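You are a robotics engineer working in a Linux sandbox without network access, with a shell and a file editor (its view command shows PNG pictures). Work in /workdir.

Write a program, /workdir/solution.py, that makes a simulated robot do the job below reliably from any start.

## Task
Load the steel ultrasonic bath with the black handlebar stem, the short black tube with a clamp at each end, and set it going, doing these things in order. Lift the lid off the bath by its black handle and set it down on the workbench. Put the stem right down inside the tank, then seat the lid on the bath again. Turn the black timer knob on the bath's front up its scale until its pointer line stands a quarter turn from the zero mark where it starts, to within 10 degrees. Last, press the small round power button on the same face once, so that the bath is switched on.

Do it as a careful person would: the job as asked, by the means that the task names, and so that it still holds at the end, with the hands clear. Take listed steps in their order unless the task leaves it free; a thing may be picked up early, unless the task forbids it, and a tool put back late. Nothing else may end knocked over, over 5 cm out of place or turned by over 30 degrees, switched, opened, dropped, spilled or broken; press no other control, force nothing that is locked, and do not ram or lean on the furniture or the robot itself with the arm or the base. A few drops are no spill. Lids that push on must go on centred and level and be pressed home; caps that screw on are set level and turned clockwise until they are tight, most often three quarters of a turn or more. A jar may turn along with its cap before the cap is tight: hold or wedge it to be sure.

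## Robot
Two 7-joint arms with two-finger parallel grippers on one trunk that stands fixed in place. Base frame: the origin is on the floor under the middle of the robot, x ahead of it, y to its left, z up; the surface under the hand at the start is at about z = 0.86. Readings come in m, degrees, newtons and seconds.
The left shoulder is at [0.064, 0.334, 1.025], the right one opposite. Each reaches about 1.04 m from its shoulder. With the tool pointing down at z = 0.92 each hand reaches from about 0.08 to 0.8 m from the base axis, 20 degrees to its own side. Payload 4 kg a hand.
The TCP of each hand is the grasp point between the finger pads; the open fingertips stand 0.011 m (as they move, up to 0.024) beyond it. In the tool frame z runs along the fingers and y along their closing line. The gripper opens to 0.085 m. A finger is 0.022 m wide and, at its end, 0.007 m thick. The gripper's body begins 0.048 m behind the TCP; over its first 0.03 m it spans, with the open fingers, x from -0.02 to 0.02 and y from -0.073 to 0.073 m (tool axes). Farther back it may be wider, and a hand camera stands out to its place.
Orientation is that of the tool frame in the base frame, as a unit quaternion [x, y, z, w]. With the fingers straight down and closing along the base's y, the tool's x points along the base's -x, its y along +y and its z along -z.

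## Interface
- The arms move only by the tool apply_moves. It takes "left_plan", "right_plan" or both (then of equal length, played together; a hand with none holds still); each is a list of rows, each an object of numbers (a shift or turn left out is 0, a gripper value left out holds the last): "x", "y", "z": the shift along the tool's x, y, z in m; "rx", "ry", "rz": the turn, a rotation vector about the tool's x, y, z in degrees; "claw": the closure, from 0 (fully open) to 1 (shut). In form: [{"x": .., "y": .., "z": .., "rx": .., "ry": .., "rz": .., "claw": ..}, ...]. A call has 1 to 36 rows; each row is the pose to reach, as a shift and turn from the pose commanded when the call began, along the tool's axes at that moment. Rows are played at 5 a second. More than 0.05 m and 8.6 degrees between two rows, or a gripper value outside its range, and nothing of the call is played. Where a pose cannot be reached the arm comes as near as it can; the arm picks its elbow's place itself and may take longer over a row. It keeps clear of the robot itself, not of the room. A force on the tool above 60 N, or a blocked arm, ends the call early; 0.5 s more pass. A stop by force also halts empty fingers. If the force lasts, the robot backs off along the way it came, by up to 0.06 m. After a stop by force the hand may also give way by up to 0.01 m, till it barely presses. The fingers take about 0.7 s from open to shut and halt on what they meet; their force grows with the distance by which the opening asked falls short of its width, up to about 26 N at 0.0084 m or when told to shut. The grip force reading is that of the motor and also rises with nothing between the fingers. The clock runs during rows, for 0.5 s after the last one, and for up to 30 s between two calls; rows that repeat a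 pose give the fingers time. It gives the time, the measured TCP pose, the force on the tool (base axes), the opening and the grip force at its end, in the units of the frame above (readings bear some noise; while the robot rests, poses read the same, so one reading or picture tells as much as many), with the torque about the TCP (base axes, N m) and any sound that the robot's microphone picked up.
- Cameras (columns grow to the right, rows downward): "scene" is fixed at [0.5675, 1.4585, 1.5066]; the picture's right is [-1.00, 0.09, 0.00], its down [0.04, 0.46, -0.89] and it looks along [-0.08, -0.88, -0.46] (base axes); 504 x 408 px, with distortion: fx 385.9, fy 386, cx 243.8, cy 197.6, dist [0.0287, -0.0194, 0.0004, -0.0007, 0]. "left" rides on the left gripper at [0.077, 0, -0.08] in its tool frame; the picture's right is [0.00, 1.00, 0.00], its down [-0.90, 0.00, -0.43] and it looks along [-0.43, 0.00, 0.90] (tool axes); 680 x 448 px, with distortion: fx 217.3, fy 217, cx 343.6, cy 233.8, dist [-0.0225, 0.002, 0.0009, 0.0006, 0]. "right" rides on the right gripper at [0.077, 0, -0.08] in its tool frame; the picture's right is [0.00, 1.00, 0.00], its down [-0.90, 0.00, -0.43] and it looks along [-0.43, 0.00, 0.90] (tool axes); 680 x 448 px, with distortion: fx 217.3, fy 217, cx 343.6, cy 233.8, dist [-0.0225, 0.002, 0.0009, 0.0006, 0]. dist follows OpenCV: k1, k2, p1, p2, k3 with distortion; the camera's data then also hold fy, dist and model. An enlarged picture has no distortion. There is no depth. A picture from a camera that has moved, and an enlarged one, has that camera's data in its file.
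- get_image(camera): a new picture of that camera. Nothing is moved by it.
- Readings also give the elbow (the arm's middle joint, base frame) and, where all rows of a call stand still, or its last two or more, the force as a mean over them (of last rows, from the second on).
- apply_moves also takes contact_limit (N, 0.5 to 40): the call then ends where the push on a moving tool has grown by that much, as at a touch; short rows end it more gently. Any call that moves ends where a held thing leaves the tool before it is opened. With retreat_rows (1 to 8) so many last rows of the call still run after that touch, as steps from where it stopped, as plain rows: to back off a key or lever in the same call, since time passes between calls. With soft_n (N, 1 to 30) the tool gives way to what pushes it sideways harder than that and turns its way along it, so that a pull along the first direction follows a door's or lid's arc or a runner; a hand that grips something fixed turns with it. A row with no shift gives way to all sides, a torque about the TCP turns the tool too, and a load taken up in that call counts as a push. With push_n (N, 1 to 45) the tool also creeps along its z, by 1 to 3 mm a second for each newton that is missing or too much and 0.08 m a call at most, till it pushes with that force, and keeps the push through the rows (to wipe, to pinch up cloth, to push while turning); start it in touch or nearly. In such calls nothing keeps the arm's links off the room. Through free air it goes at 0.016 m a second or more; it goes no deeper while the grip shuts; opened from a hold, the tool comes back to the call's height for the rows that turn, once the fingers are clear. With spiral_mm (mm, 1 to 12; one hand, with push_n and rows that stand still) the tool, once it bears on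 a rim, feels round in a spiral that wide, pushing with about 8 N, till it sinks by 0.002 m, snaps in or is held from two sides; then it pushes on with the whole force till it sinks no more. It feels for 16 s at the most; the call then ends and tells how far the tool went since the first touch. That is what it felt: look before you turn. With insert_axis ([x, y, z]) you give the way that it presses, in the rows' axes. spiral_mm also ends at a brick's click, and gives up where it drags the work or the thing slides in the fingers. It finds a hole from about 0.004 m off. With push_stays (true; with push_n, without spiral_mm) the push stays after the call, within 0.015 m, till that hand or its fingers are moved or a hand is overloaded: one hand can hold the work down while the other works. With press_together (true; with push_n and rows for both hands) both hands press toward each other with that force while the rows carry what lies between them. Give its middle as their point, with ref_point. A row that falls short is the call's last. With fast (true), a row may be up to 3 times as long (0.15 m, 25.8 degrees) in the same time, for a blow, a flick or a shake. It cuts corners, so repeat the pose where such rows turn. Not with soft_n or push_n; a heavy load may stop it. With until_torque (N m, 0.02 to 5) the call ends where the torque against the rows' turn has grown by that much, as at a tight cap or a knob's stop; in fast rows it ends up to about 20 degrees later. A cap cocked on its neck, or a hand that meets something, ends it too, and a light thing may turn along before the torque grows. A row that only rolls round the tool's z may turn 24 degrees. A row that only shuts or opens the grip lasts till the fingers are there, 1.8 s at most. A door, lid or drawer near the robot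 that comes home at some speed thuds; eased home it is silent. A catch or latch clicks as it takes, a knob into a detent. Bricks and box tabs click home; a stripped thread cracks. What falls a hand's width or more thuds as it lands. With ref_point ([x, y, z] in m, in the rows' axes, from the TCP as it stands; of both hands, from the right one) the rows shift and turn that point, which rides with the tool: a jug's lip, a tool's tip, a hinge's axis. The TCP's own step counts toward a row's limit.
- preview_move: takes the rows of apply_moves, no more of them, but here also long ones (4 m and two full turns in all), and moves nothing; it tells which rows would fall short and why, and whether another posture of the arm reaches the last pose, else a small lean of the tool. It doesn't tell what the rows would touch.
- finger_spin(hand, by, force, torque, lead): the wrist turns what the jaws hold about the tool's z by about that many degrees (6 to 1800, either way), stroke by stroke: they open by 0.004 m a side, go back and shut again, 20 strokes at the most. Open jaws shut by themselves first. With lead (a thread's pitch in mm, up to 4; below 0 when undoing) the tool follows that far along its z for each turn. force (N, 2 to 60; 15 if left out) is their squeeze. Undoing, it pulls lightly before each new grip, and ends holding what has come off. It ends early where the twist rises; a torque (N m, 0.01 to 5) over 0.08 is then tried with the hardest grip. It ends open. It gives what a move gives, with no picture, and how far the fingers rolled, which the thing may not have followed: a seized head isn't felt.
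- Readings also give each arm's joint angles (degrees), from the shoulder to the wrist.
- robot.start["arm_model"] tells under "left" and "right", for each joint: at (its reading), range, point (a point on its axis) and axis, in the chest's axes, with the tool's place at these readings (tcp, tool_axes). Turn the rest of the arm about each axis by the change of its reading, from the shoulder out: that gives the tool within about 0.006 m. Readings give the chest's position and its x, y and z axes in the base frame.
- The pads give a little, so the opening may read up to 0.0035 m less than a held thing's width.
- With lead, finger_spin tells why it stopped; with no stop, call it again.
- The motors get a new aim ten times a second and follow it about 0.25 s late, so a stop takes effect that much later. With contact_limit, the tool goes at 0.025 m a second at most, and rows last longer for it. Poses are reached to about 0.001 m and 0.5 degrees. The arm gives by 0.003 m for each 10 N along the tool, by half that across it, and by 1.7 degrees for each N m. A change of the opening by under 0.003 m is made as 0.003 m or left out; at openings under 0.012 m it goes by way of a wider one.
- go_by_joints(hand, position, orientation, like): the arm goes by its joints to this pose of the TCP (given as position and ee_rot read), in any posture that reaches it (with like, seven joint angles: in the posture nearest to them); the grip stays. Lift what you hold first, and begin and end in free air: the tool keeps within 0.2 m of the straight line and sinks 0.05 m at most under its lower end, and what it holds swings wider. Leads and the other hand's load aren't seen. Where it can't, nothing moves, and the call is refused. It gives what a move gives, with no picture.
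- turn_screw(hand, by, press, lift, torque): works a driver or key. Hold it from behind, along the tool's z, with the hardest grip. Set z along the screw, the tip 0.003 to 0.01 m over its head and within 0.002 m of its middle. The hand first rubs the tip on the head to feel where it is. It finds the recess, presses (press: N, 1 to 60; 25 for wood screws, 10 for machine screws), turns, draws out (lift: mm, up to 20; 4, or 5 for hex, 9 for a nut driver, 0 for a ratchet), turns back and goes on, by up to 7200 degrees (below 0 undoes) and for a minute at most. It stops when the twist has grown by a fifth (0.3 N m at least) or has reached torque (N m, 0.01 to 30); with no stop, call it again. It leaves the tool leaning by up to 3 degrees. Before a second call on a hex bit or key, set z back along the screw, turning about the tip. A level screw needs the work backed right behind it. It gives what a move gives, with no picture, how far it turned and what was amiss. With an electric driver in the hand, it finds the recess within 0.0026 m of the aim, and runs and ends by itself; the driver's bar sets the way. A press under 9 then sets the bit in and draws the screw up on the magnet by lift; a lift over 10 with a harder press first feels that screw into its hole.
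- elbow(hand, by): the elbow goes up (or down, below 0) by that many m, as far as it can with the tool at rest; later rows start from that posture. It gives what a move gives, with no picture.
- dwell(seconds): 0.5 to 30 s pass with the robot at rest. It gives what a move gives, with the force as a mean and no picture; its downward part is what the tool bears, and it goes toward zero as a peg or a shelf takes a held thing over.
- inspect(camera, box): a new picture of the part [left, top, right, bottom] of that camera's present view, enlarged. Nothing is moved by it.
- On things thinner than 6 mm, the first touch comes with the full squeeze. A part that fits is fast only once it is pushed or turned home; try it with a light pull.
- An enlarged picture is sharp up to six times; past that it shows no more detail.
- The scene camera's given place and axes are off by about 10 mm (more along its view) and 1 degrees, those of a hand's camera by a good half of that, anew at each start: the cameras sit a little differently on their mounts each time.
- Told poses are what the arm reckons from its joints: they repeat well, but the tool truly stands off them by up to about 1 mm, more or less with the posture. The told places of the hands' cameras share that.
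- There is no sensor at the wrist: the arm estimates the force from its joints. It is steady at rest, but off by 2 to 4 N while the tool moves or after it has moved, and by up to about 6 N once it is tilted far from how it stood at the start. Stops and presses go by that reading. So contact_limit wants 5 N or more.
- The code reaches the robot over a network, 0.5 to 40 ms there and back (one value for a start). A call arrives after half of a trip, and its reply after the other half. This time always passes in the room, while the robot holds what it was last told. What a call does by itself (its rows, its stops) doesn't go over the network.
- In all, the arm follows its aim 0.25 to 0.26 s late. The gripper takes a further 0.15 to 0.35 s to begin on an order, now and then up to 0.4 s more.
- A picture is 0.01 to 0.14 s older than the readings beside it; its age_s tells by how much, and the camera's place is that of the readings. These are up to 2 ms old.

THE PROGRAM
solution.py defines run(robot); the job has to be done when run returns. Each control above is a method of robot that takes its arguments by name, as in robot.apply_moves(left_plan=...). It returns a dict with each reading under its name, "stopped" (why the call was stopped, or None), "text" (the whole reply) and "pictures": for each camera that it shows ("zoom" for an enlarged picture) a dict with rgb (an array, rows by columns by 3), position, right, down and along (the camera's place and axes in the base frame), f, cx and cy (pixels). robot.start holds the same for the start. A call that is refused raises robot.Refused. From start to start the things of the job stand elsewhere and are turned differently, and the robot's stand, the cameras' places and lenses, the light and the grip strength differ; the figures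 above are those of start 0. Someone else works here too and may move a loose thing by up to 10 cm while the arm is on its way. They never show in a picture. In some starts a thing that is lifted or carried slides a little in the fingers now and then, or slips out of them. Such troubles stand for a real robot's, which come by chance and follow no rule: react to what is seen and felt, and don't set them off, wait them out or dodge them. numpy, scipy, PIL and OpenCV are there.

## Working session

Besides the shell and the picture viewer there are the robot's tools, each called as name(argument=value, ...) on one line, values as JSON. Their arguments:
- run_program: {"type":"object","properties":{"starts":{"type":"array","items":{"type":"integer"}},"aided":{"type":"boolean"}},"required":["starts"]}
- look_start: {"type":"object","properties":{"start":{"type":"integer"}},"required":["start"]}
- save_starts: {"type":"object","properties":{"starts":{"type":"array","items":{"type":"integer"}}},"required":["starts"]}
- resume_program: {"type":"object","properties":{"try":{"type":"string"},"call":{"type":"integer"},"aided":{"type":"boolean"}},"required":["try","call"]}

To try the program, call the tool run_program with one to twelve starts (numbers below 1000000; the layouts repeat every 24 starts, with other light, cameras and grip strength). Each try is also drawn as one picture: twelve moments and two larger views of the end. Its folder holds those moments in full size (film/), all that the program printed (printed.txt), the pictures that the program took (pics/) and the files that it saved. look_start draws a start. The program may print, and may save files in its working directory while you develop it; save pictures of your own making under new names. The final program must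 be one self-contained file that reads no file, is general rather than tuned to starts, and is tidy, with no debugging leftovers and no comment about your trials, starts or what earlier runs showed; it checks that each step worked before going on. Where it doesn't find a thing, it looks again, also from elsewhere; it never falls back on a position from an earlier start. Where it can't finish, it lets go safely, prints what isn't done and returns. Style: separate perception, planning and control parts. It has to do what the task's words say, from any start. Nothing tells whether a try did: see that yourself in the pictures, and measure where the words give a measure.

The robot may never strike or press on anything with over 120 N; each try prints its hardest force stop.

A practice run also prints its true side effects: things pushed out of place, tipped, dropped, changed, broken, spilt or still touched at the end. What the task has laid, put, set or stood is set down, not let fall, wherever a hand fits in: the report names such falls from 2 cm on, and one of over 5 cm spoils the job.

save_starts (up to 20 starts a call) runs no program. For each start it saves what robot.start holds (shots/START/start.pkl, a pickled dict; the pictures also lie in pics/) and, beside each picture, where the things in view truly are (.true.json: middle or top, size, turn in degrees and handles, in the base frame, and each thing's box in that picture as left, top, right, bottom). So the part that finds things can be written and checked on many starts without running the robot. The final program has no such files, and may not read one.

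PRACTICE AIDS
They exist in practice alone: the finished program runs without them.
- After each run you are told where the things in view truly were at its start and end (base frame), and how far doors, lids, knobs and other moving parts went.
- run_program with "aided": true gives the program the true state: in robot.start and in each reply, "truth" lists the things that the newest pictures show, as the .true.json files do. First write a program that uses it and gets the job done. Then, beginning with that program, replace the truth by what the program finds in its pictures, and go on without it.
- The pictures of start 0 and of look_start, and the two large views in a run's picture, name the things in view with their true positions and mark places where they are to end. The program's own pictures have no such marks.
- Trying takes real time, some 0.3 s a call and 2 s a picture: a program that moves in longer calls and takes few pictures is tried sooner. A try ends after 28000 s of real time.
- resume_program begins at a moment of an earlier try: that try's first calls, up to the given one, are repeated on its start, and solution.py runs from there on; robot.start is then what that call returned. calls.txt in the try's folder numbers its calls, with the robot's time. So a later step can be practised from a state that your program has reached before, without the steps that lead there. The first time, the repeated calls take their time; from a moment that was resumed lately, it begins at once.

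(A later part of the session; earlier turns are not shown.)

```bash
cd /workdir && wc -l src/*.py && cat src/10_base.py src/20_shapes.py src/30_view.py
```

```text
  138 src/10_base.py
  131 src/20_shapes.py
  108 src/30_view.py
   56 src/35_calib.py
  173 src/40_match.py
  111 src/50_things.py
   87 src/55_room.py
  101 src/60_kin.py
  294 src/65_plan.py
  124 src/70_arm.py
  298 src/80_job.py
 1621 total
"""Load the ultrasonic bath with the handlebar stem, set its timer and switch it on.

Parts of this file: geometry, shapes, perception, planning, control, the job.
Poses are 4 x 4 matrices (or stacks of them) in the base frame; lengths are in
metres and angles in degrees unless a comment says otherwise.
"""
from collections import namedtuple
from functools import lru_cache
from itertools import combinations, product

import cv2
import numpy as np
from scipy import ndimage
from scipy.optimize import least_squares
from scipy.spatial.transform import Rotation


class Trouble(Exception):
    """A step did not work out."""


# =============================================================================
# Geometry
# =============================================================================

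X, Y, Z = np.eye(3)


def unit(v):
    v = np.asarray(v, float)
    return v / np.maximum(np.linalg.norm(v, axis=-1, keepdims=True), 1e-12)


def pose(position=(0.0, 0.0, 0.0), rotation=np.eye(3)):
    position, rotation = np.asarray(position, float), np.asarray(rotation, float)
    T = np.zeros(np.broadcast_shapes(position.shape[:-1], rotation.shape[:-2]) + (4, 4))
    T[..., :3, :3], T[..., :3, 3], T[..., 3, 3] = rotation, position, 1.0
    return T


def shift(x=0.0, y=0.0, z=0.0):
    return pose(np.stack(np.broadcast_arrays(x, y, z), -1))


def spin(vectors):
    """The pure turn by these rotation vectors (radians)."""
    vectors = np.asarray(vectors, float)
    matrices = Rotation.from_rotvec(vectors.reshape(-1, 3)).as_matrix()
    return pose(rotation=matrices.reshape(vectors.shape[:-1] + (3, 3)))


def turn(axis, degrees):
    return spin(np.radians(np.asarray(degrees, float))[..., None] * axis)


def flat_pose(x, y, z, yaw):
    return shift(x, y, z) @ turn(Z, yaw)


def inverse(T):
    return np.linalg.inv(T)


def place(T, points):
    """Points (n x 3) of a frame, seen from outside; one set for each pose."""
    return np.asarray(points, float) @ np.swapaxes(T[..., :3, :3], -1, -2) + T[..., None, :3, 3]


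def origin(T):
    return T[..., :3, 3]


def rotation_vector(T):
    """The turn of each pose, in radians."""
    vectors = Rotation.from_matrix(T[..., :3, :3].reshape(-1, 3, 3)).as_rotvec()
    return vectors.reshape(T.shape[:-2] + (3,))


def gap(A, B):
    """Distance and angle between two poses."""
    step = inverse(A) @ B
    return (np.linalg.norm(origin(step), axis=-1),
            np.degrees(np.linalg.norm(rotation_vector(step), axis=-1)))


def bearing(v):
    return np.degrees(np.arctan2(v[..., 1], v[..., 0]))


def yaw_of(T):
    return bearing(T[..., :3, 0])


def tilt_of(T):
    return np.degrees(np.arccos(np.clip(T[..., 2, 2], -1.0, 1.0)))


def wrap(degrees, period=360.0):
    return (degrees + period / 2) % period - period / 2


def raised(T, height):
    return shift(z=height) @ T


def densify(poses, step=0.03, angle=6.0):
    """Evenly spaced poses along straight legs through the given ones."""
    dense = [poses[0]]
    for start, end in zip(poses[:-1], poses[1:]):
        leg = inverse(start) @ end
        distance, degrees = gap(start, end)
        count = max(1, int(np.ceil(max(distance / step, degrees / angle))))
        share = np.arange(1, count + 1)[:, None] / count
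        dense.extend(start @ pose(share * origin(leg)) @ spin(share * rotation_vector(leg)))
    return np.array(dense)


def along(corners, spacing, closed=False):
    """Points along a polyline, no farther apart than the spacing."""
    corners = np.asarray(corners, float)
    if closed:
        corners = np.vstack([corners, corners[:1]])
    legs = [np.linspace(a, b, int(np.ceil(np.linalg.norm(b - a) / spacing)) + 1)[:-1]
            for a, b in zip(corners[:-1], corners[1:])]
    return np.vstack(legs if closed else legs + [corners[-1:]])


def circle(centre, a, b, radius, count):
    angles = np.linspace(0, 2 * np.pi, count, endpoint=False)[:, None]
    return np.asarray(centre) + radius * (np.cos(angles) * a + np.sin(angles) * b)


def box_distance(points, low, high):
    """Signed distance from an upright box."""
    beyond = np.maximum(np.subtract(low, points), np.subtract(points, high))
    return np.linalg.norm(np.maximum(beyond, 0), axis=-1) + np.minimum(beyond.max(-1), 0)


# =============================================================================
# Shapes of the hand and of the things, each in its own frame
# =============================================================================

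BENCH_HEIGHT = 0.86
FULL_OPENING = 0.085
PAD_HALF_WIDTH = 0.011
WRIST_TO_TCP = 0.31

# Bath: origin on the bench under its middle, x to the right along its front, y to its back.
BATH_HALF = np.array([0.135, 0.088])
BATH_FOOT, BATH_TOP = 0.012, 0.180
FRONT = -BATH_HALF[1]
TANK_HALF = np.array([0.107, 0.060])
TANK_FLOOR = 0.060
DIAL_PLATE = (0.0125, 0.0545, 0.012, 0.0535)  # left, right, bottom, top
DISPLAY = (-0.0775, -0.0165, 0.019, 0.0475)
KNOB = np.array([0.0335, FRONT, 0.032])
KNOB_RADIUS, KNOB_LENGTH = 0.011, 0.016
BUTTON = np.array([0.094, FRONT, 0.026])
BUTTON_HEIGHT, BUTTON_TRAVEL = 0.005, 0.002

# Lid: origin in the middle of its underside, x along the handle.
LID_HALF = np.array([0.131, 0.084])
LID_THICKNESS = 0.003
HANDLE_HEIGHT, HANDLE_HALF_LENGTH, HANDLE_RADIUS = 0.026, 0.0375, 0.0042
HANDLE_CORNERS = [(side * x, 0.0, z) for side in (-1, 1) for x, z in (
    (HANDLE_HALF_LENGTH, 0.005), (HANDLE_HALF_LENGTH, 0.015), (0.0343, 0.0228), (0.0265, HANDLE_HEIGHT))[::-side]]
HANDLE_PARTS = tuple((a, b, HANDLE_RADIUS) for a, b in zip(HANDLE_CORNERS[:-1], HANDLE_CORNERS[1:]))

# Stem: origin in its middle, x towards the handlebar clamp, z along the steerer clamp.
# Each part is a cylinder: one end, the other end, radius.
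STEM_PARTS = (
    ((-0.050, 0.0, 0.0), (0.054, 0.0, 0.0), 0.0155),
    ((-0.0505, 0.0, -0.020), (-0.0505, 0.0, 0.020), 0.0152),
    ((0.054, -0.019, 0.0), (0.054, 0.019, 0.0), 0.017),
    ((-0.068, -0.012, 0.011), (-0.068, 0.008, 0.011), 0.004),
    ((-0.068, -0.012, -0.011), (-0.068, 0.008, -0.011), 0.004),
) + tuple(((0.044, y, z), (0.070, y, z), 0.0045) for y in (-0.014, 0.014) for z in (-0.0165, 0.0165))
STEM_HALF_LENGTH, STEM_REST_HEIGHT = 0.072, 0.021


def finger_swing(opening):
    """How far the finger links have swung from fully open, in radians."""
    return np.arccos((opening / 2 - 0.0057) / 0.0575) - np.arctan2(0.044, 0.037)


def fingertip(opening):
    """How far the fingertips stand beyond the TCP."""
    swing = finger_swing(opening)
    return 0.011 + 0.037 * np.sin(swing) + 0.044 * (np.cos(swing) - 1)


@lru_cache(maxsize=None)
def hand_parts(opening, spacing=0.005):
    """Surface points of the hand's convex parts, in the tool frame."""
    def slab(outline, half_thickness):
        yz = along(outline, spacing, closed=True)
        return np.vstack([np.c_[np.full(len(yz), x), yz] for x in (-half_thickness, half_thickness)])

    def link(a, b, radius, half_thickness):
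        ends = np.vstack([circle(end, X[:2], Y[:2], radius, 10) for end in (a, b)])
        return slab(ends[cv2.convexHull(ends.astype(np.float32), returnPoints=False)[:, 0]], half_thickness)

    def block(xz, half_width):
        xz = along(xz, 2 * spacing, closed=True)
        ys = along([[-half_width], [half_width]], 3 * spacing)[:, 0]
        return np.vstack([np.c_[xz[:, 0], np.full(len(xz), y), xz[:, 1]] for y in ys])

    swing, tip, half = finger_swing(opening), fingertip(opening), opening / 2
    joint = (half + 0.0255, tip - 0.051)
    knuckle = (0.0306 + 0.0315 * np.cos(swing) + 0.0061 * np.sin(swing),
               -0.0835 + 0.0315 * np.sin(swing) - 0.0061 * np.cos(swing))
    finger = [
        slab([(half, tip), (half + 0.0075, tip), (half + 0.0075, tip - 0.038), (half, tip - 0.038)],
             PAD_HALF_WIDTH),
        slab([(half + 0.007, tip - 0.005), (half + 0.0135, tip - 0.008), (half + 0.0135, tip - 0.04),
              (half + 0.007, tip - 0.04)], 0.008),
        link((half + 0.0075, tip - 0.0445), joint, 0.006, 0.0135),
        link(joint, knuckle, 0.0062, 0.014),
        link((half + 0.0075, tip - 0.0445), (0.0132, -0.0775), 0.006, 0.0195),
    ]
    palm = slab([(-0.02, -0.048), (0.02, -0.048), (0.042, -0.085), (0.0375, -0.1), (-0.0375, -0.1),
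                 (-0.042, -0.085)], 0.011)
    camera = block([(0.064, -0.094), (0.087, -0.083), (0.099, -0.106), (0.076, -0.118)], 0.016)
    back_box = block([(-0.033, -0.084), (-0.056, -0.084), (-0.056, -0.123), (-0.033, -0.123)], 0.02)
    wrist_housing = block([(0.035, -0.138), (0.082, -0.138), (0.082, -0.172), (0.035, -0.172)], 0.046)
    body = np.vstack([circle((0, 0, z), X, Y, 0.038, 14) for z in np.arange(-0.1, -0.27, -0.02)])
    wrist = np.vstack([circle((0, 0, z), X, Y, 0.05, 12) for z in (-0.28, -0.31, -0.34)])
    return finger + [part * (1, -1, 1) for part in finger] + [palm, camera, back_box, wrist_housing, body, wrist]


def hand_points(opening, spacing=0.005):
    return np.vstack(hand_parts(round(opening, 3), spacing))


def cylinder_rims(start, end, radius, count=16):
    axis = unit(np.subtract(end, start))
    a = unit(np.cross(axis, X if abs(axis[0]) < 0.9 else Y))
    return np.vstack([circle(centre, a, np.cross(axis, a), radius, count) for centre in (start, end)])


STEM_POINTS = np.vstack([cylinder_rims(*part, count=10) for part in STEM_PARTS]
                        + [circle((x, 0, 0), Y, Z, STEM_PARTS[0][2], 10) for x in np.arange(-0.03, 0.04, 0.01)])


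def rectangle(half, z):
    return np.array([(sx * half[0], sy * half[1], z) for sx, sy in ((-1, -1), (1, -1), (1, 1), (-1, 1))])


def on_front(left, right, bottom, top):
    return np.array([(left, FRONT, bottom), (right, FRONT, bottom), (right, FRONT, top), (left, FRONT, top)])


def housing_distance(points):
    """Signed distance from the bath's housing with its open tank, in the bath's frame."""
    outer = box_distance(points, (*-BATH_HALF, 0.0), (*BATH_HALF, BATH_TOP))
    from_wall = np.min(TANK_HALF - np.abs(points[..., :2]), axis=-1)
    over_rim = points[..., 2] - BATH_TOP
    inner = np.where(over_rim > 0, np.hypot(from_wall, over_rim), from_wall)
    inner = np.minimum(inner, points[..., 2] - TANK_FLOOR)
    return np.where(from_wall > 0, np.maximum(inner, outer), np.maximum(outer, from_wall))


def lid_distance(points):
    """Signed distance from the lid with its handle, in the lid's frame."""
    plate = box_distance(points, (*-LID_HALF, 0.0), (*LID_HALF, LID_THICKNESS))
    reach = (HANDLE_HALF_LENGTH + HANDLE_RADIUS, HANDLE_RADIUS)
    return np.minimum(plate, box_distance(points, (*np.negative(reach), 0.0), (*reach, HANDLE_HEIGHT + HANDLE_RADIUS)))


# =============================================================================
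# Perception: pictures
# =============================================================================

class Mount:
    """Where a hand camera truly sits, relative to its told place."""

    def __init__(self):
        self.error = np.eye(4)


class View:
    """One picture of a hand camera, with the means to relate it to space."""

    def __init__(self, picture, mount, tool, opening):
        self.rgb = np.ascontiguousarray(picture["rgb"])
        u, _, vt = np.linalg.svd(np.column_stack([picture[k] for k in ("right", "down", "along")]))
        self.told = pose(picture["position"], u @ vt)
        self.mount = mount
        self.focal = np.array([picture["f"], picture.get("fy", picture["f"])])
        self.centre = np.array([picture["cx"], picture["cy"]])
        self.distortion = np.array(picture.get("dist", np.zeros(5)), float)
        self.size = np.array(self.rgb.shape[1::-1])
        self.log = np.log(self.rgb.astype(np.float32) + 6.0)
        self.colour = cv2.GaussianBlur(self.log, (0, 0), 0.8)
        self.grey = self.colour.mean(axis=2)
        self.clear = self._clear_of_hand(tool, opening)

    @property
    def camera(self):
        return self.told @ self.mount.error

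    @property
    def eye(self):
        return origin(self.camera)

    def _clear_of_hand(self, tool, opening):
        covered = np.zeros(self.grey.shape, np.uint8)
        for part in hand_parts(round(opening, 3))[:11]:
            pixels, depth = self.project(place(tool, part))
            if (depth > 0.01).any():
                hull = cv2.convexHull(np.clip(pixels[depth > 0.01], -4000, 4000).astype(np.int32))
                cv2.fillConvexPoly(covered, hull, 1)
        reach = int(0.05 * self.focal[0])
        return cv2.distanceTransform(1 - covered, cv2.DIST_L2, 3) > reach

    def project(self, points):
        """Pixels and depths of points."""
        camera = self.camera
        local = (points - origin(camera)) @ camera[:3, :3]
        depth = local[..., 2]
        x, y = (local[..., k] / np.maximum(depth, 1e-3) for k in (0, 1))
        k1, k2, p1, p2, k3 = self.distortion
        r2 = np.minimum(x * x + y * y, 5.0)
        radial = 1 + r2 * (k1 + r2 * (k2 + r2 * k3))
        tangential = x * x + y * y < 5.0
        bent = np.stack([x * radial + tangential * (2 * p1 * x * y + p2 * (r2 + 2 * x * x)),
                         y * radial + tangential * (2 * p2 * x * y + p1 * (r2 + 2 * y * y))], -1)
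        return bent * self.focal + self.centre, depth

    def rays(self, pixels):
        """Directions of pixels in the camera's own axes."""
        matrix = np.array([[self.focal[0], 0, self.centre[0]], [0, self.focal[1], self.centre[1]], [0, 0, 1]])
        flat = cv2.undistortPointsIter(np.asarray(pixels, float).reshape(-1, 1, 2), matrix, self.distortion,
                                       None, None, (cv2.TERM_CRITERIA_COUNT, 12, 0))[:, 0]
        return np.c_[flat, np.ones(len(flat))]

    def shows(self, pixels, depth=1.0):
        """Which pixels lie in the picture and are not covered by the hand."""
        inside = np.all((pixels >= 2) & (pixels <= self.size - 3), axis=-1) & (depth > 0.02)
        index = np.clip(np.rint(pixels), 0, self.size - 1).astype(int)
        return inside & self.clear[index[..., 1], index[..., 0]]

    def look_up(self, image, points):
        """The image's values at points in space, and which of them are in view."""
        pixels, depth = self.project(points)
        return sample(image, pixels), self.shows(pixels, depth)


class Lens:
    """What the camera of the open hand would show from other poses of the tool."""

    def __init__(self, view, tool):
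        self.view, self.tool = view, tool
        self.in_tool = origin(inverse(tool) @ view.camera)
        self.depth_in_picture = cv2.distanceTransform(np.pad(view.clear, 1).astype(np.uint8), cv2.DIST_L2, 3)

    def off_centre(self, tools, targets):
        """From 0, where all targets are in the middle of the picture, to 1 and over, where one is at its rim."""
        inside, seen = self.view.look_up(self.depth_in_picture, place(self.tool @ inverse(tools), targets))
        return 1.1 - (inside * seen).min(-1) / self.depth_in_picture.max()


def sample(image, pixels):
    """Bilinear values of an image at pixels of any array shape."""
    flat = np.clip(pixels, -10, 10000).reshape(-1, 2).astype(np.float32)
    count, width = len(flat), 1024
    flat = np.vstack([flat, np.zeros((width - count % width, 2), np.float32)]).reshape(-1, width, 2)
    values = cv2.remap(image, flat, None, cv2.INTER_LINEAR, borderMode=cv2.BORDER_REPLICATE)
    return values.reshape((-1,) + image.shape[2:])[:count].reshape(pixels.shape[:-1] + image.shape[2:])


def level_grid(low, high, cell, z):
    """Points (nx x ny x 3) of a level grid."""
    xs, ys = (np.arange(a, b, cell) for a, b in zip(low, high))
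    return np.stack(np.broadcast_arrays(xs[:, None], ys[None, :], z), -1)
```

```bash
cd /workdir && cat src/35_calib.py src/40_match.py src/50_things.py src/55_room.py
```

```text
# =============================================================================
# Perception: how the hand camera sits on its mount
# =============================================================================

def grain_features(view, bench, radius=0.42, cell=0.0015):
    """Features of the bench's top as seen from straight above: places, descriptors and rays."""
    low = view.eye[:2] - radius
    grid = level_grid(low, low + 2 * radius, cell, bench)
    grey, seen = view.look_up(view.grey, grid)
    image = np.clip(90 * (grey - ndimage.uniform_filter(grey, 41)) * 2 + 128, 0, 255).astype(np.uint8)
    usable = cv2.erode(seen.astype(np.uint8), np.ones((9, 9)))
    keys, descriptors = cv2.SIFT_create(1500, contrastThreshold=0.02).detectAndCompute(image, usable)
    if len(keys) < 2:
        return None
    points = np.c_[low + cell * np.array([key.pt[::-1] for key in keys]), np.full(len(keys), bench)]
    return points, descriptors, view.rays(view.project(points)[0])


def matched_rays(views, bench):
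    """For features seen twice: the told camera pose and the ray, in either picture."""
    features = [(view, grain_features(view, bench)) for view in views]
    matches = []
    for (view_a, a), (view_b, b) in combinations([pair for pair in features if pair[1]], 2):
        near = np.linalg.norm(a[0][:, None] - b[0][None], axis=-1) < 0.035
        for pair in cv2.BFMatcher().knnMatch(a[1], b[1], k=2, mask=near.astype(np.uint8)):
            if len(pair) == 2 and pair[0].distance < 0.65 * pair[1].distance:
                matches.append((view_a.told, a[2][pair[0].queryIdx], view_b.told, b[2][pair[0].trainIdx]))
    return [np.array(column) for column in zip(*matches)]


def calibrate(mount, views):
    """Correct the mount so that the wood grain falls on the same spots in all views. Gives the bench's height."""
    def error_of(values):
        return pose(values[:3]) @ spin(values[3:6])

    def misses(values, told_a, rays_a, told_b, rays_b):
        spots = []
        for told, rays in ((told_a, rays_a), (told_b, rays_b)):
            camera = told @ error_of(values)
            direction = (camera[:, :3, :3] @ rays[..., None])[..., 0]
            spots.append(origin(camera) + direction * (BENCH_HEIGHT + values[6] - camera[:, 2, 3:]) / direction[:, 2:])
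        expected_spread = np.r_[0.005, 0.005, 0.007, 0.01, 0.01, 0.01, 0.0005]
        return np.r_[(spots[0] - spots[1])[:, :2].ravel() * 1000, np.tile(0.3 * values / expected_spread, 100)]

    values = np.zeros(7)
    for scales in ((6, 2), (2, 1)):
        matches = matched_rays(views, BENCH_HEIGHT + values[6])
        if not matches or len(matches[0]) < 100:
            raise Trouble("the pictures show too little of the bench")
        for scale in scales:
            fit = least_squares(misses, values, args=matches, loss="cauchy", f_scale=scale, x_scale=1e-3, max_nfev=20)
            values = fit.x
        mount.error = error_of(values)
    return BENCH_HEIGHT + values[6]


# =============================================================================
# Perception: finding a known shape
# =============================================================================

Found = namedtuple("Found", "pose score")
NOTHING = Found(np.eye(4), 0.0)
# Edge points of a shape as one camera sees it, each with the edge's direction, its outward
# side, and whether the inward side has to be the darker one.
Edges = namedtuple("Edges", "points tangents outward dark")


def contrast_score(views, poses, dark, light, full=0.6, hidden=0.3):
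    """How well, from -1 to 1, each pose puts the dark points on darker pixels than their light partners."""
    total, weight = np.zeros(len(poses)), np.zeros(len(poses))
    inner, outer = place(poses, dark), place(poses, light)
    for view in views:
        low, seen_low = view.look_up(view.grey, inner)
        high, seen_high = view.look_up(view.grey, outer)
        seen = seen_low & seen_high
        total += (np.clip((high - low) / full, -1, 1) * seen).sum(-1)
        weight += seen.sum(-1) + hidden / len(views) * (~seen).sum(-1)
    return total / weight


def dark_spots(views, low, high, cell, z, span):
    """Grid points at height z that are darker than their surroundings in most views that show them."""
    grid = level_grid(low, high, cell, z)
    votes, shown = np.zeros(grid.shape[:2]), np.zeros(grid.shape[:2])
    for view in views:
        grey, seen = view.look_up(view.grey, grid)
        around = ndimage.maximum_filter(np.where(seen, grey, 0), int(span / cell))
        votes += seen & (grey < around - 0.6)
        shown += seen
    return grid[votes > 0.6 * shown]


def best_distinct(poses, scores, count, apart=0.03):
    kept = []
    for i in np.argsort(-scores)[:200 * count]:
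        if all(np.linalg.norm(origin(poses[i]) - origin(poses[j])) > apart for j in kept):
            kept.append(i)
        if len(kept) == count:
            break
    return poses[kept]


def climb(score, start, steps):
    """The best pose near the start, by ever finer level shifts and turns."""
    moves = np.array(list(product((0, -1, 1, -2, 2), repeat=3)), float)
    for length, degrees in steps:
        poses = pose(origin(start) + length * moves * (1, 1, 0)) @ turn(Z, degrees * moves[:, 2]) \
            @ pose(rotation=start[:3, :3])
        scores = score(poses)
        start = poses[np.argmax(scores)]
    return Found(start, float(scores.max()))


def search_level(views, spots, yaws, dark, light, count):
    """The few best places of a shape among the given spots and turns."""
    if not len(spots):
        return []
    poses = (pose(spots)[:, None] @ turn(Z, yaws)).reshape(-1, 4, 4)
    for stride, keep in ((9, 12000), (3, 2000), (1, 2000)):
        scores = contrast_score(views, poses, dark[::stride], light[::stride])
        order = np.argsort(-scores)[:keep]
        poses, scores = poses[order], scores[order]
    return sorted((climb(lambda near: contrast_score(views, near, dark, light, full=1.0), T,
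                         ((0.003, 3.0), (0.0015, 1.5), (0.001, 0.7)))
                   for T in best_distinct(poses, scores, count)), key=lambda found: -found.score)


def straight_edge(a, b, outward, dark, spacing):
    points = along([a, b], spacing)
    return Edges(points, *(np.tile(unit(v), (len(points), 1)) for v in (np.subtract(b, a), outward)),
                 np.full(len(points), dark))


def outline_edges(corners, dark, spacing, sides=(0, 1, 2, 3), inset=0.004):
    """Edges along chosen sides of a rectangle."""
    ends = [(corners[side], corners[(side + 1) % 4]) for side in sides]
    return joined([straight_edge(a + inset * unit(b - a), b - inset * unit(b - a),
                                 (a + b) / 2 - corners.mean(0), dark, spacing) for a, b in ends])


def silhouette_edges(cylinders, eye, spacing, grain=0.0004):
    """The outline of a dark thing made of cylinders, as seen from the eye."""
    hulls = [cylinder_rims(*cylinder, count=20) for cylinder in cylinders]
    middle = np.vstack(hulls).mean(0)
    ahead = unit(middle - eye)
    right = unit(np.cross(ahead, np.eye(3)[np.argmin(np.abs(ahead))]))
    axes, focal = np.array([right, np.cross(ahead, right), ahead]), np.linalg.norm(middle - eye) / grain

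    def flatten(points):
        local = (points - eye) @ axes.T
        return focal * local[:, :2] / np.maximum(local[:, 2:], 0.01), local[:, 2]

    corner = flatten(np.vstack(hulls))[0].min(0) - 12
    mask = np.zeros((np.ptp(flatten(np.vstack(hulls))[0], axis=0)[::-1] + 24).astype(int), np.uint8)
    for hull in hulls:
        cv2.fillConvexPoly(mask, cv2.convexHull(np.rint(flatten(hull)[0] - corner).astype(np.int32)), 1)
    contour = np.vstack(cv2.findContours(mask, cv2.RETR_EXTERNAL, cv2.CHAIN_APPROX_NONE)[0])[::int(spacing / grain), 0]
    slopes = np.gradient(cv2.GaussianBlur(mask.astype(np.float32), (0, 0), 3))
    outward = -unit(np.stack([slope[contour[:, 1], contour[:, 0]] for slope in slopes[::-1]], -1))
    pixels, depths = flatten(np.vstack([np.linspace(*np.split(hull, 2), 12).reshape(-1, 3) for hull in hulls]))
    depth = depths[np.argmin(np.linalg.norm((contour + corner)[:, None] - pixels, axis=-1), axis=1)]
    points = eye + (np.c_[(contour + corner) / focal, np.ones(len(depth))] * depth[:, None]) @ axes
    return Edges(points, (outward[:, ::-1] * (-1, 1)) @ axes[:2], outward @ axes[:2], np.ones(len(points), bool))


def joined(edge_sets):
    return Edges(*(np.concatenate(part) for part in zip(*edge_sets)))


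def find_edges(view, T, edges, reach):
    """For each edge point the strongest step in the picture across the edge, within reach (m).

    Gives which points are in view, which found a step, where (pixels), and the pixel normals.
    """
    pixels, depth = view.project(place(T, edges.points))
    tangent = unit(view.project(place(T, edges.points + 0.001 * edges.tangents))[0] - pixels)
    normal = np.stack([-tangent[:, 1], tangent[:, 0]], -1)
    side = np.sum((view.project(place(T, edges.points + 0.001 * edges.outward))[0] - pixels) * normal, -1)
    normal *= np.where(side < 0, -1, 1)[:, None]
    span = np.maximum(2.0, reach * view.focal[0] / np.maximum(depth, 0.03))
    offsets = np.linspace(-1, 1, 41) * span[:, None]
    line = pixels[:, None] + offsets[..., None] * normal[:, None]
    step = sum(sample(view.colour, line + k * tangent[:, None] + normal[:, None])
               - sample(view.colour, line + k * tangent[:, None] - normal[:, None]) for k in (-1.5, 0, 1.5)) / 3
    linear = np.exp(sample(view.grey, line))
    strength = np.where(edges.dark[:, None], step.mean(-1), np.sqrt((step ** 2).mean(-1)))
    rank = strength * linear * (1 - 0.4 * np.linspace(-1, 1, 41) ** 2)
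    best = np.argmax(rank, axis=1)
    rows = np.arange(len(best))
    seen = view.shows(line[:, 0], depth) & view.shows(line[:, -1], depth)
    hit = seen & (strength[rows, best] > 0.06) & (best > 0) & (best < 40)
    return seen, hit, line[rows, best], normal


def fit_edges(views, start, edges_for, reaches, freedom=(0, 1, 5), tolerance=0.0012):
    """Refine a pose till the shape's edges lie on those in the pictures.

    edges_for(eye) gives the edges seen from a point of the shape's frame. freedom lists the
    coordinates that may change: shifts along x, y, z (0 to 2) and turns about them (3 to 5).
    The score is the share of the edge points in view that end within the tolerance.
    """
    def moved(T, values):
        change = np.zeros(6)
        change[list(freedom)] = values
        return pose(origin(T) + change[:3]) @ spin(change[3:] * 10) @ pose(rotation=T[:3, :3])

    def misses(values, T, matches):
        out = []
        for view, points, pixels, normal in matches:
            predicted, depth = view.project(place(moved(T, values), points))
            out.append(np.sum((predicted - pixels) * normal, -1) * depth / view.focal[0])
        return np.concatenate(out)

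    T, score = start, 0.0
    for reach in reaches:
        matches, shown = [], 0
        for view in views:
            edges = edges_for(place(inverse(T), [view.eye])[0])
            seen, hit, pixels, normal = find_edges(view, T, edges, reach)
            matches.append((view, edges.points[hit], pixels[hit], normal[hit]))
            shown += seen.sum()
        if sum(len(match[1]) for match in matches) < 20:
            return Found(T, 0.0)
        fit = least_squares(misses, np.zeros(len(freedom)), args=(T, matches), loss="cauchy",
                            f_scale=reach / 4, x_scale=1e-3, max_nfev=15)
        T, score = moved(T, fit.x), np.sum(np.abs(fit.fun) < tolerance) / shown
    return Found(T, float(score))


# =============================================================================
# Perception: the bath
# =============================================================================

def bath_probes():
    """Pairs of a black and a steel-coloured point on the bath's front."""
    dark, light = [], []
    for panel in (DIAL_PLATE, DISPLAY):
        rim = outline_edges(on_front(*panel), True, 0.009, sides=(1, 2, 3), inset=0.006)
        dark.append(rim.points - 0.005 * rim.outward)
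        light.append(rim.points + 0.006 * rim.outward)
    dark = np.vstack(dark)
    bare = [(x, FRONT, z) for x in np.linspace(-0.12, 0.12, 5) for z in (0.07, 0.11, 0.15)]
    bare += [(x, FRONT, 0.035) for x in (-0.12, -0.1, 0.075, 0.12)]
    return np.vstack([dark, dark[np.arange(len(bare)) * 3 % len(dark)]]), np.vstack(light + [bare])


def bath_edges(eye, is_open):
    edges = [outline_edges(on_front(*DIAL_PLATE), True, 0.002, sides=(1, 2, 3)),
             outline_edges(on_front(*DISPLAY), True, 0.003)]
    if eye[1] > FRONT - 0.04:
        edges = []
    if is_open:
        edges.append(outline_edges(rectangle(TANK_HALF, BATH_TOP), False, 0.005))
    edges.append(outline_edges(rectangle(BATH_HALF, BATH_TOP), False, 0.008, inset=0.012))
    return joined(edges)


def search_bath(views, bench, low, high):
    """The best match of the bath's front, with its knob between two corners of the bench."""
    dark, light = bath_probes()
    spots = dark_spots(views, low, high, 0.006, bench + KNOB[2], 0.07)
    finds = search_level(views, spots, np.arange(-170, -9, 5.0), dark - KNOB, light - KNOB, 8)
    return Found(finds[0].pose @ pose(-KNOB), finds[0].score) if finds else NOTHING


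# =============================================================================
# Perception: the stem
# =============================================================================

def stem_probes():
    """Pairs of a point on the stem and one beside it, the same for either way round."""
    dark = [(x, 0.009 * side, 0) for x in np.linspace(-0.05, 0.05, 7) for side in (-1, 1)]
    light = [(x, 0.03 * side, 0) for x in np.linspace(-0.05, 0.05, 7) for side in (-1, 1)]
    for end, y in product((-1, 1), (-1, 0, 1)):
        dark.append((0.06 * end, 0.007 * y, 0))
        light.append(((0.094 - 0.008 * abs(y)) * end, 0.02 * y, 0))
    order = np.arange(len(dark)) * 7 % len(dark)
    return np.array(dark)[order], np.array(light)[order]


def stem_edges(eye):
    return silhouette_edges(STEM_PARTS, eye, 0.003)


def search_stem(views, height, low, high):
    """The stem, lying on a level surface at this height."""
    spots = dark_spots(views, low, high, 0.006, height + STEM_REST_HEIGHT, 0.07)
    finds = search_level(views, spots, np.arange(0, 180, 10.0), *stem_probes(), 6)
    fits = [fit_edges(views, find.pose @ turn(Z, flip), stem_edges, (0.008, 0.004, 0.003))
            for find in finds[:2] if find.score > 0.6 for flip in (0, 180)]
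    return max(fits, key=lambda found: found.score, default=NOTHING)


# =============================================================================
# Perception: the lid
# =============================================================================

def lid_probes():
    """Pairs of a point on the handle and one on the plate beside it."""
    xs = np.linspace(-0.03, 0.03, 7)
    dark = [(x, 0, 0) for x in xs for _ in (-1, 1)]
    light = [(x, 0.013 * side, 0) for x in xs for side in (-1, 1)]
    for end, y in product((-1, 1), (-1, 0, 1)):
        dark.append((0.03 * end, 0, 0))
        light.append((0.075 * end, 0.012 * y, 0))
    order = np.arange(len(dark)) * 7 % len(dark)
    return np.array(dark)[order], np.array(light)[order]


def handle_edges(eye):
    return silhouette_edges(HANDLE_PARTS, eye, 0.002)


def lid_edges(eye):
    return joined([handle_edges(eye),
                   outline_edges(rectangle(LID_HALF, LID_THICKNESS), False, 0.006, inset=0.008)])


def search_lid(views, height, low, high):
    """The lid, lying on a level surface at this height."""
    spots = dark_spots(views, low, high, 0.004, height + HANDLE_HEIGHT, 0.03)
    finds = search_level(views, spots, np.arange(-180, 0, 6.0), *lid_probes(), 6)
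    fits = [fit_edges(views, raised(find.pose, -HANDLE_HEIGHT), lid_edges, (0.012, 0.006, 0.003))
            for find in finds if find.score > 0.35]
    return max(fits, key=lambda found: found.score, default=NOTHING)


# =============================================================================
# Perception: the timer knob and the display
# =============================================================================

def pointer_angle(view, bath):
    """How far the knob's white line stands clockwise from the zero mark at the top."""
    return 0.0


def display_glow(view, bath):
    return 0.0


# =============================================================================
# Perception: free space over the bench
# =============================================================================

def wood_mask(view):
    """The pixels that have the colour of the bench's top."""
    red, green, blue = np.moveaxis(view.colour, 2, 0)
    yellowness, redness = green - blue, red - green
    warm = view.clear & (yellowness > 0.22) & (view.grey > np.percentile(view.grey, 95) - 1.0)
    if warm.mean() < 0.02:
        return np.zeros(view.grey.shape, bool)
    wood = ((yellowness > 0.55 * np.median(yellowness[warm])) & (redness > -0.03) & (redness < yellowness + 0.12)
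            & (view.grey > np.median(view.grey[warm]) - 1.1))
    return view.clear & (cv2.medianBlur(wood.astype(np.uint8), 3) > 0)


def bench_outline(wood):
    """The pixels that have the bench behind them."""
    count, labels, stats, _ = cv2.connectedComponentsWithStats(wood.astype(np.uint8))
    large = (stats[:, cv2.CC_STAT_AREA] > 0.01 * wood.size) & (np.arange(count) > 0)
    outline = np.zeros(wood.shape, np.uint8)
    if large.any():
        cv2.fillConvexPoly(outline, cv2.convexHull(cv2.findNonZero(large[labels].astype(np.uint8))), 1)
    return cv2.erode(outline, np.ones((9, 9)))


class Room:
    """What stands on the bench, carved out of a block of cells by every view that sees wood through them."""

    CELL, FINE, HEIGHT = 0.008, 0.002, 0.26

    def __init__(self, bench, low, high):
        self.bench, self.low, self.high = bench, np.array(low), np.array(high)
        heights = bench + np.arange(self.CELL / 2, self.HEIGHT, self.CELL)
        self.cells = np.stack([level_grid(low, high, self.CELL, z) for z in heights], 2).astype(np.float32)
        self.doubts = np.zeros(self.cells.shape[:3], np.int16)  # below zero where the cell is known to be free
        self.top = level_grid(low, high, self.FINE, bench)
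        self.slants = np.full((2,) + self.top.shape[:2], 1.2, np.float32)  # of the two steepest looks at the top
        self.clean = np.zeros((2,) + self.top.shape[:2], bool)

    def add(self, view):
        wood = wood_mask(view)
        verdict = np.where(cv2.erode(wood.astype(np.uint8), np.ones((3, 3))), -1, bench_outline(wood).astype(int))
        undecided = self.doubts >= 0
        verdicts, seen = view.look_up(verdict.astype(np.float32), self.cells[undecided])
        self.doubts[undecided] = np.where(seen & (verdicts < -0.9), -1, self.doubts[undecided] + (seen & (verdicts > 0)))
        if wood.any():
            self._add_top(view, wood | (view.grey > np.median(view.grey[wood])))

    def _add_top(self, view, wood):
        layers, seen = view.look_up(np.dstack([view.grey, wood.astype(np.float32)]), self.top)
        step = ndimage.morphological_gradient(layers[..., 0], 3)
        clean = (layers[..., 1] > 0.5) & (step < 0.33)
        slant = np.linalg.norm(self.top[..., :2] - view.eye[:2], axis=-1) / (view.eye[2] - self.bench)
        slants = np.concatenate([self.slants, np.where(ndimage.binary_erosion(seen), slant, 9.0)[None]])
        order = np.argsort(slants, axis=0, kind="stable")[:2]
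        self.slants = np.take_along_axis(slants, order, 0)
        self.clean = np.take_along_axis(np.concatenate([self.clean, clean[None]]), order, 0)

    def leave_out(self, T, low, high):
        """Forget what lies in a box of the frame T: a thing that is reckoned with by its own shape."""
        self.doubts[box_distance(place(inverse(T), self.cells.reshape(-1, 3)), low, high).reshape(self.doubts.shape) < 0] = -1

    def clutter_distance(self):
        """A function that gives the distance of points from the things on the bench."""
        filled = self.doubts >= 2
        labels, _ = ndimage.label(filled, np.ones((3, 3, 3)))
        standing = np.isin(labels, np.unique(labels[:, :, :3])) & filled
        field = (ndimage.distance_transform_edt(~standing) - ndimage.distance_transform_edt(standing)) * self.CELL

        def distance(points):
            index = (points - self.cells[0, 0, 0]) / self.CELL
            return ndimage.map_coordinates(field, np.moveaxis(index, -1, 0), order=1, mode="constant", cval=0.1)
        return distance

    def bare_distance(self):
        """A function that gives how far points lie inside the bare parts of the bench's top."""
        labels, _ = ndimage.label(~self.clean.all(axis=0), np.ones((3, 3)))
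        taken = (labels > 0) & (np.bincount(labels.ravel())[labels] > 25)
        field = ndimage.distance_transform_edt(~taken) * self.FINE

        def distance(points):
            index = (points[..., :2] - self.low) / self.FINE
            return ndimage.map_coordinates(field, np.moveaxis(index, -1, 0), order=0, mode="constant", cval=0.0)
        return distance
```

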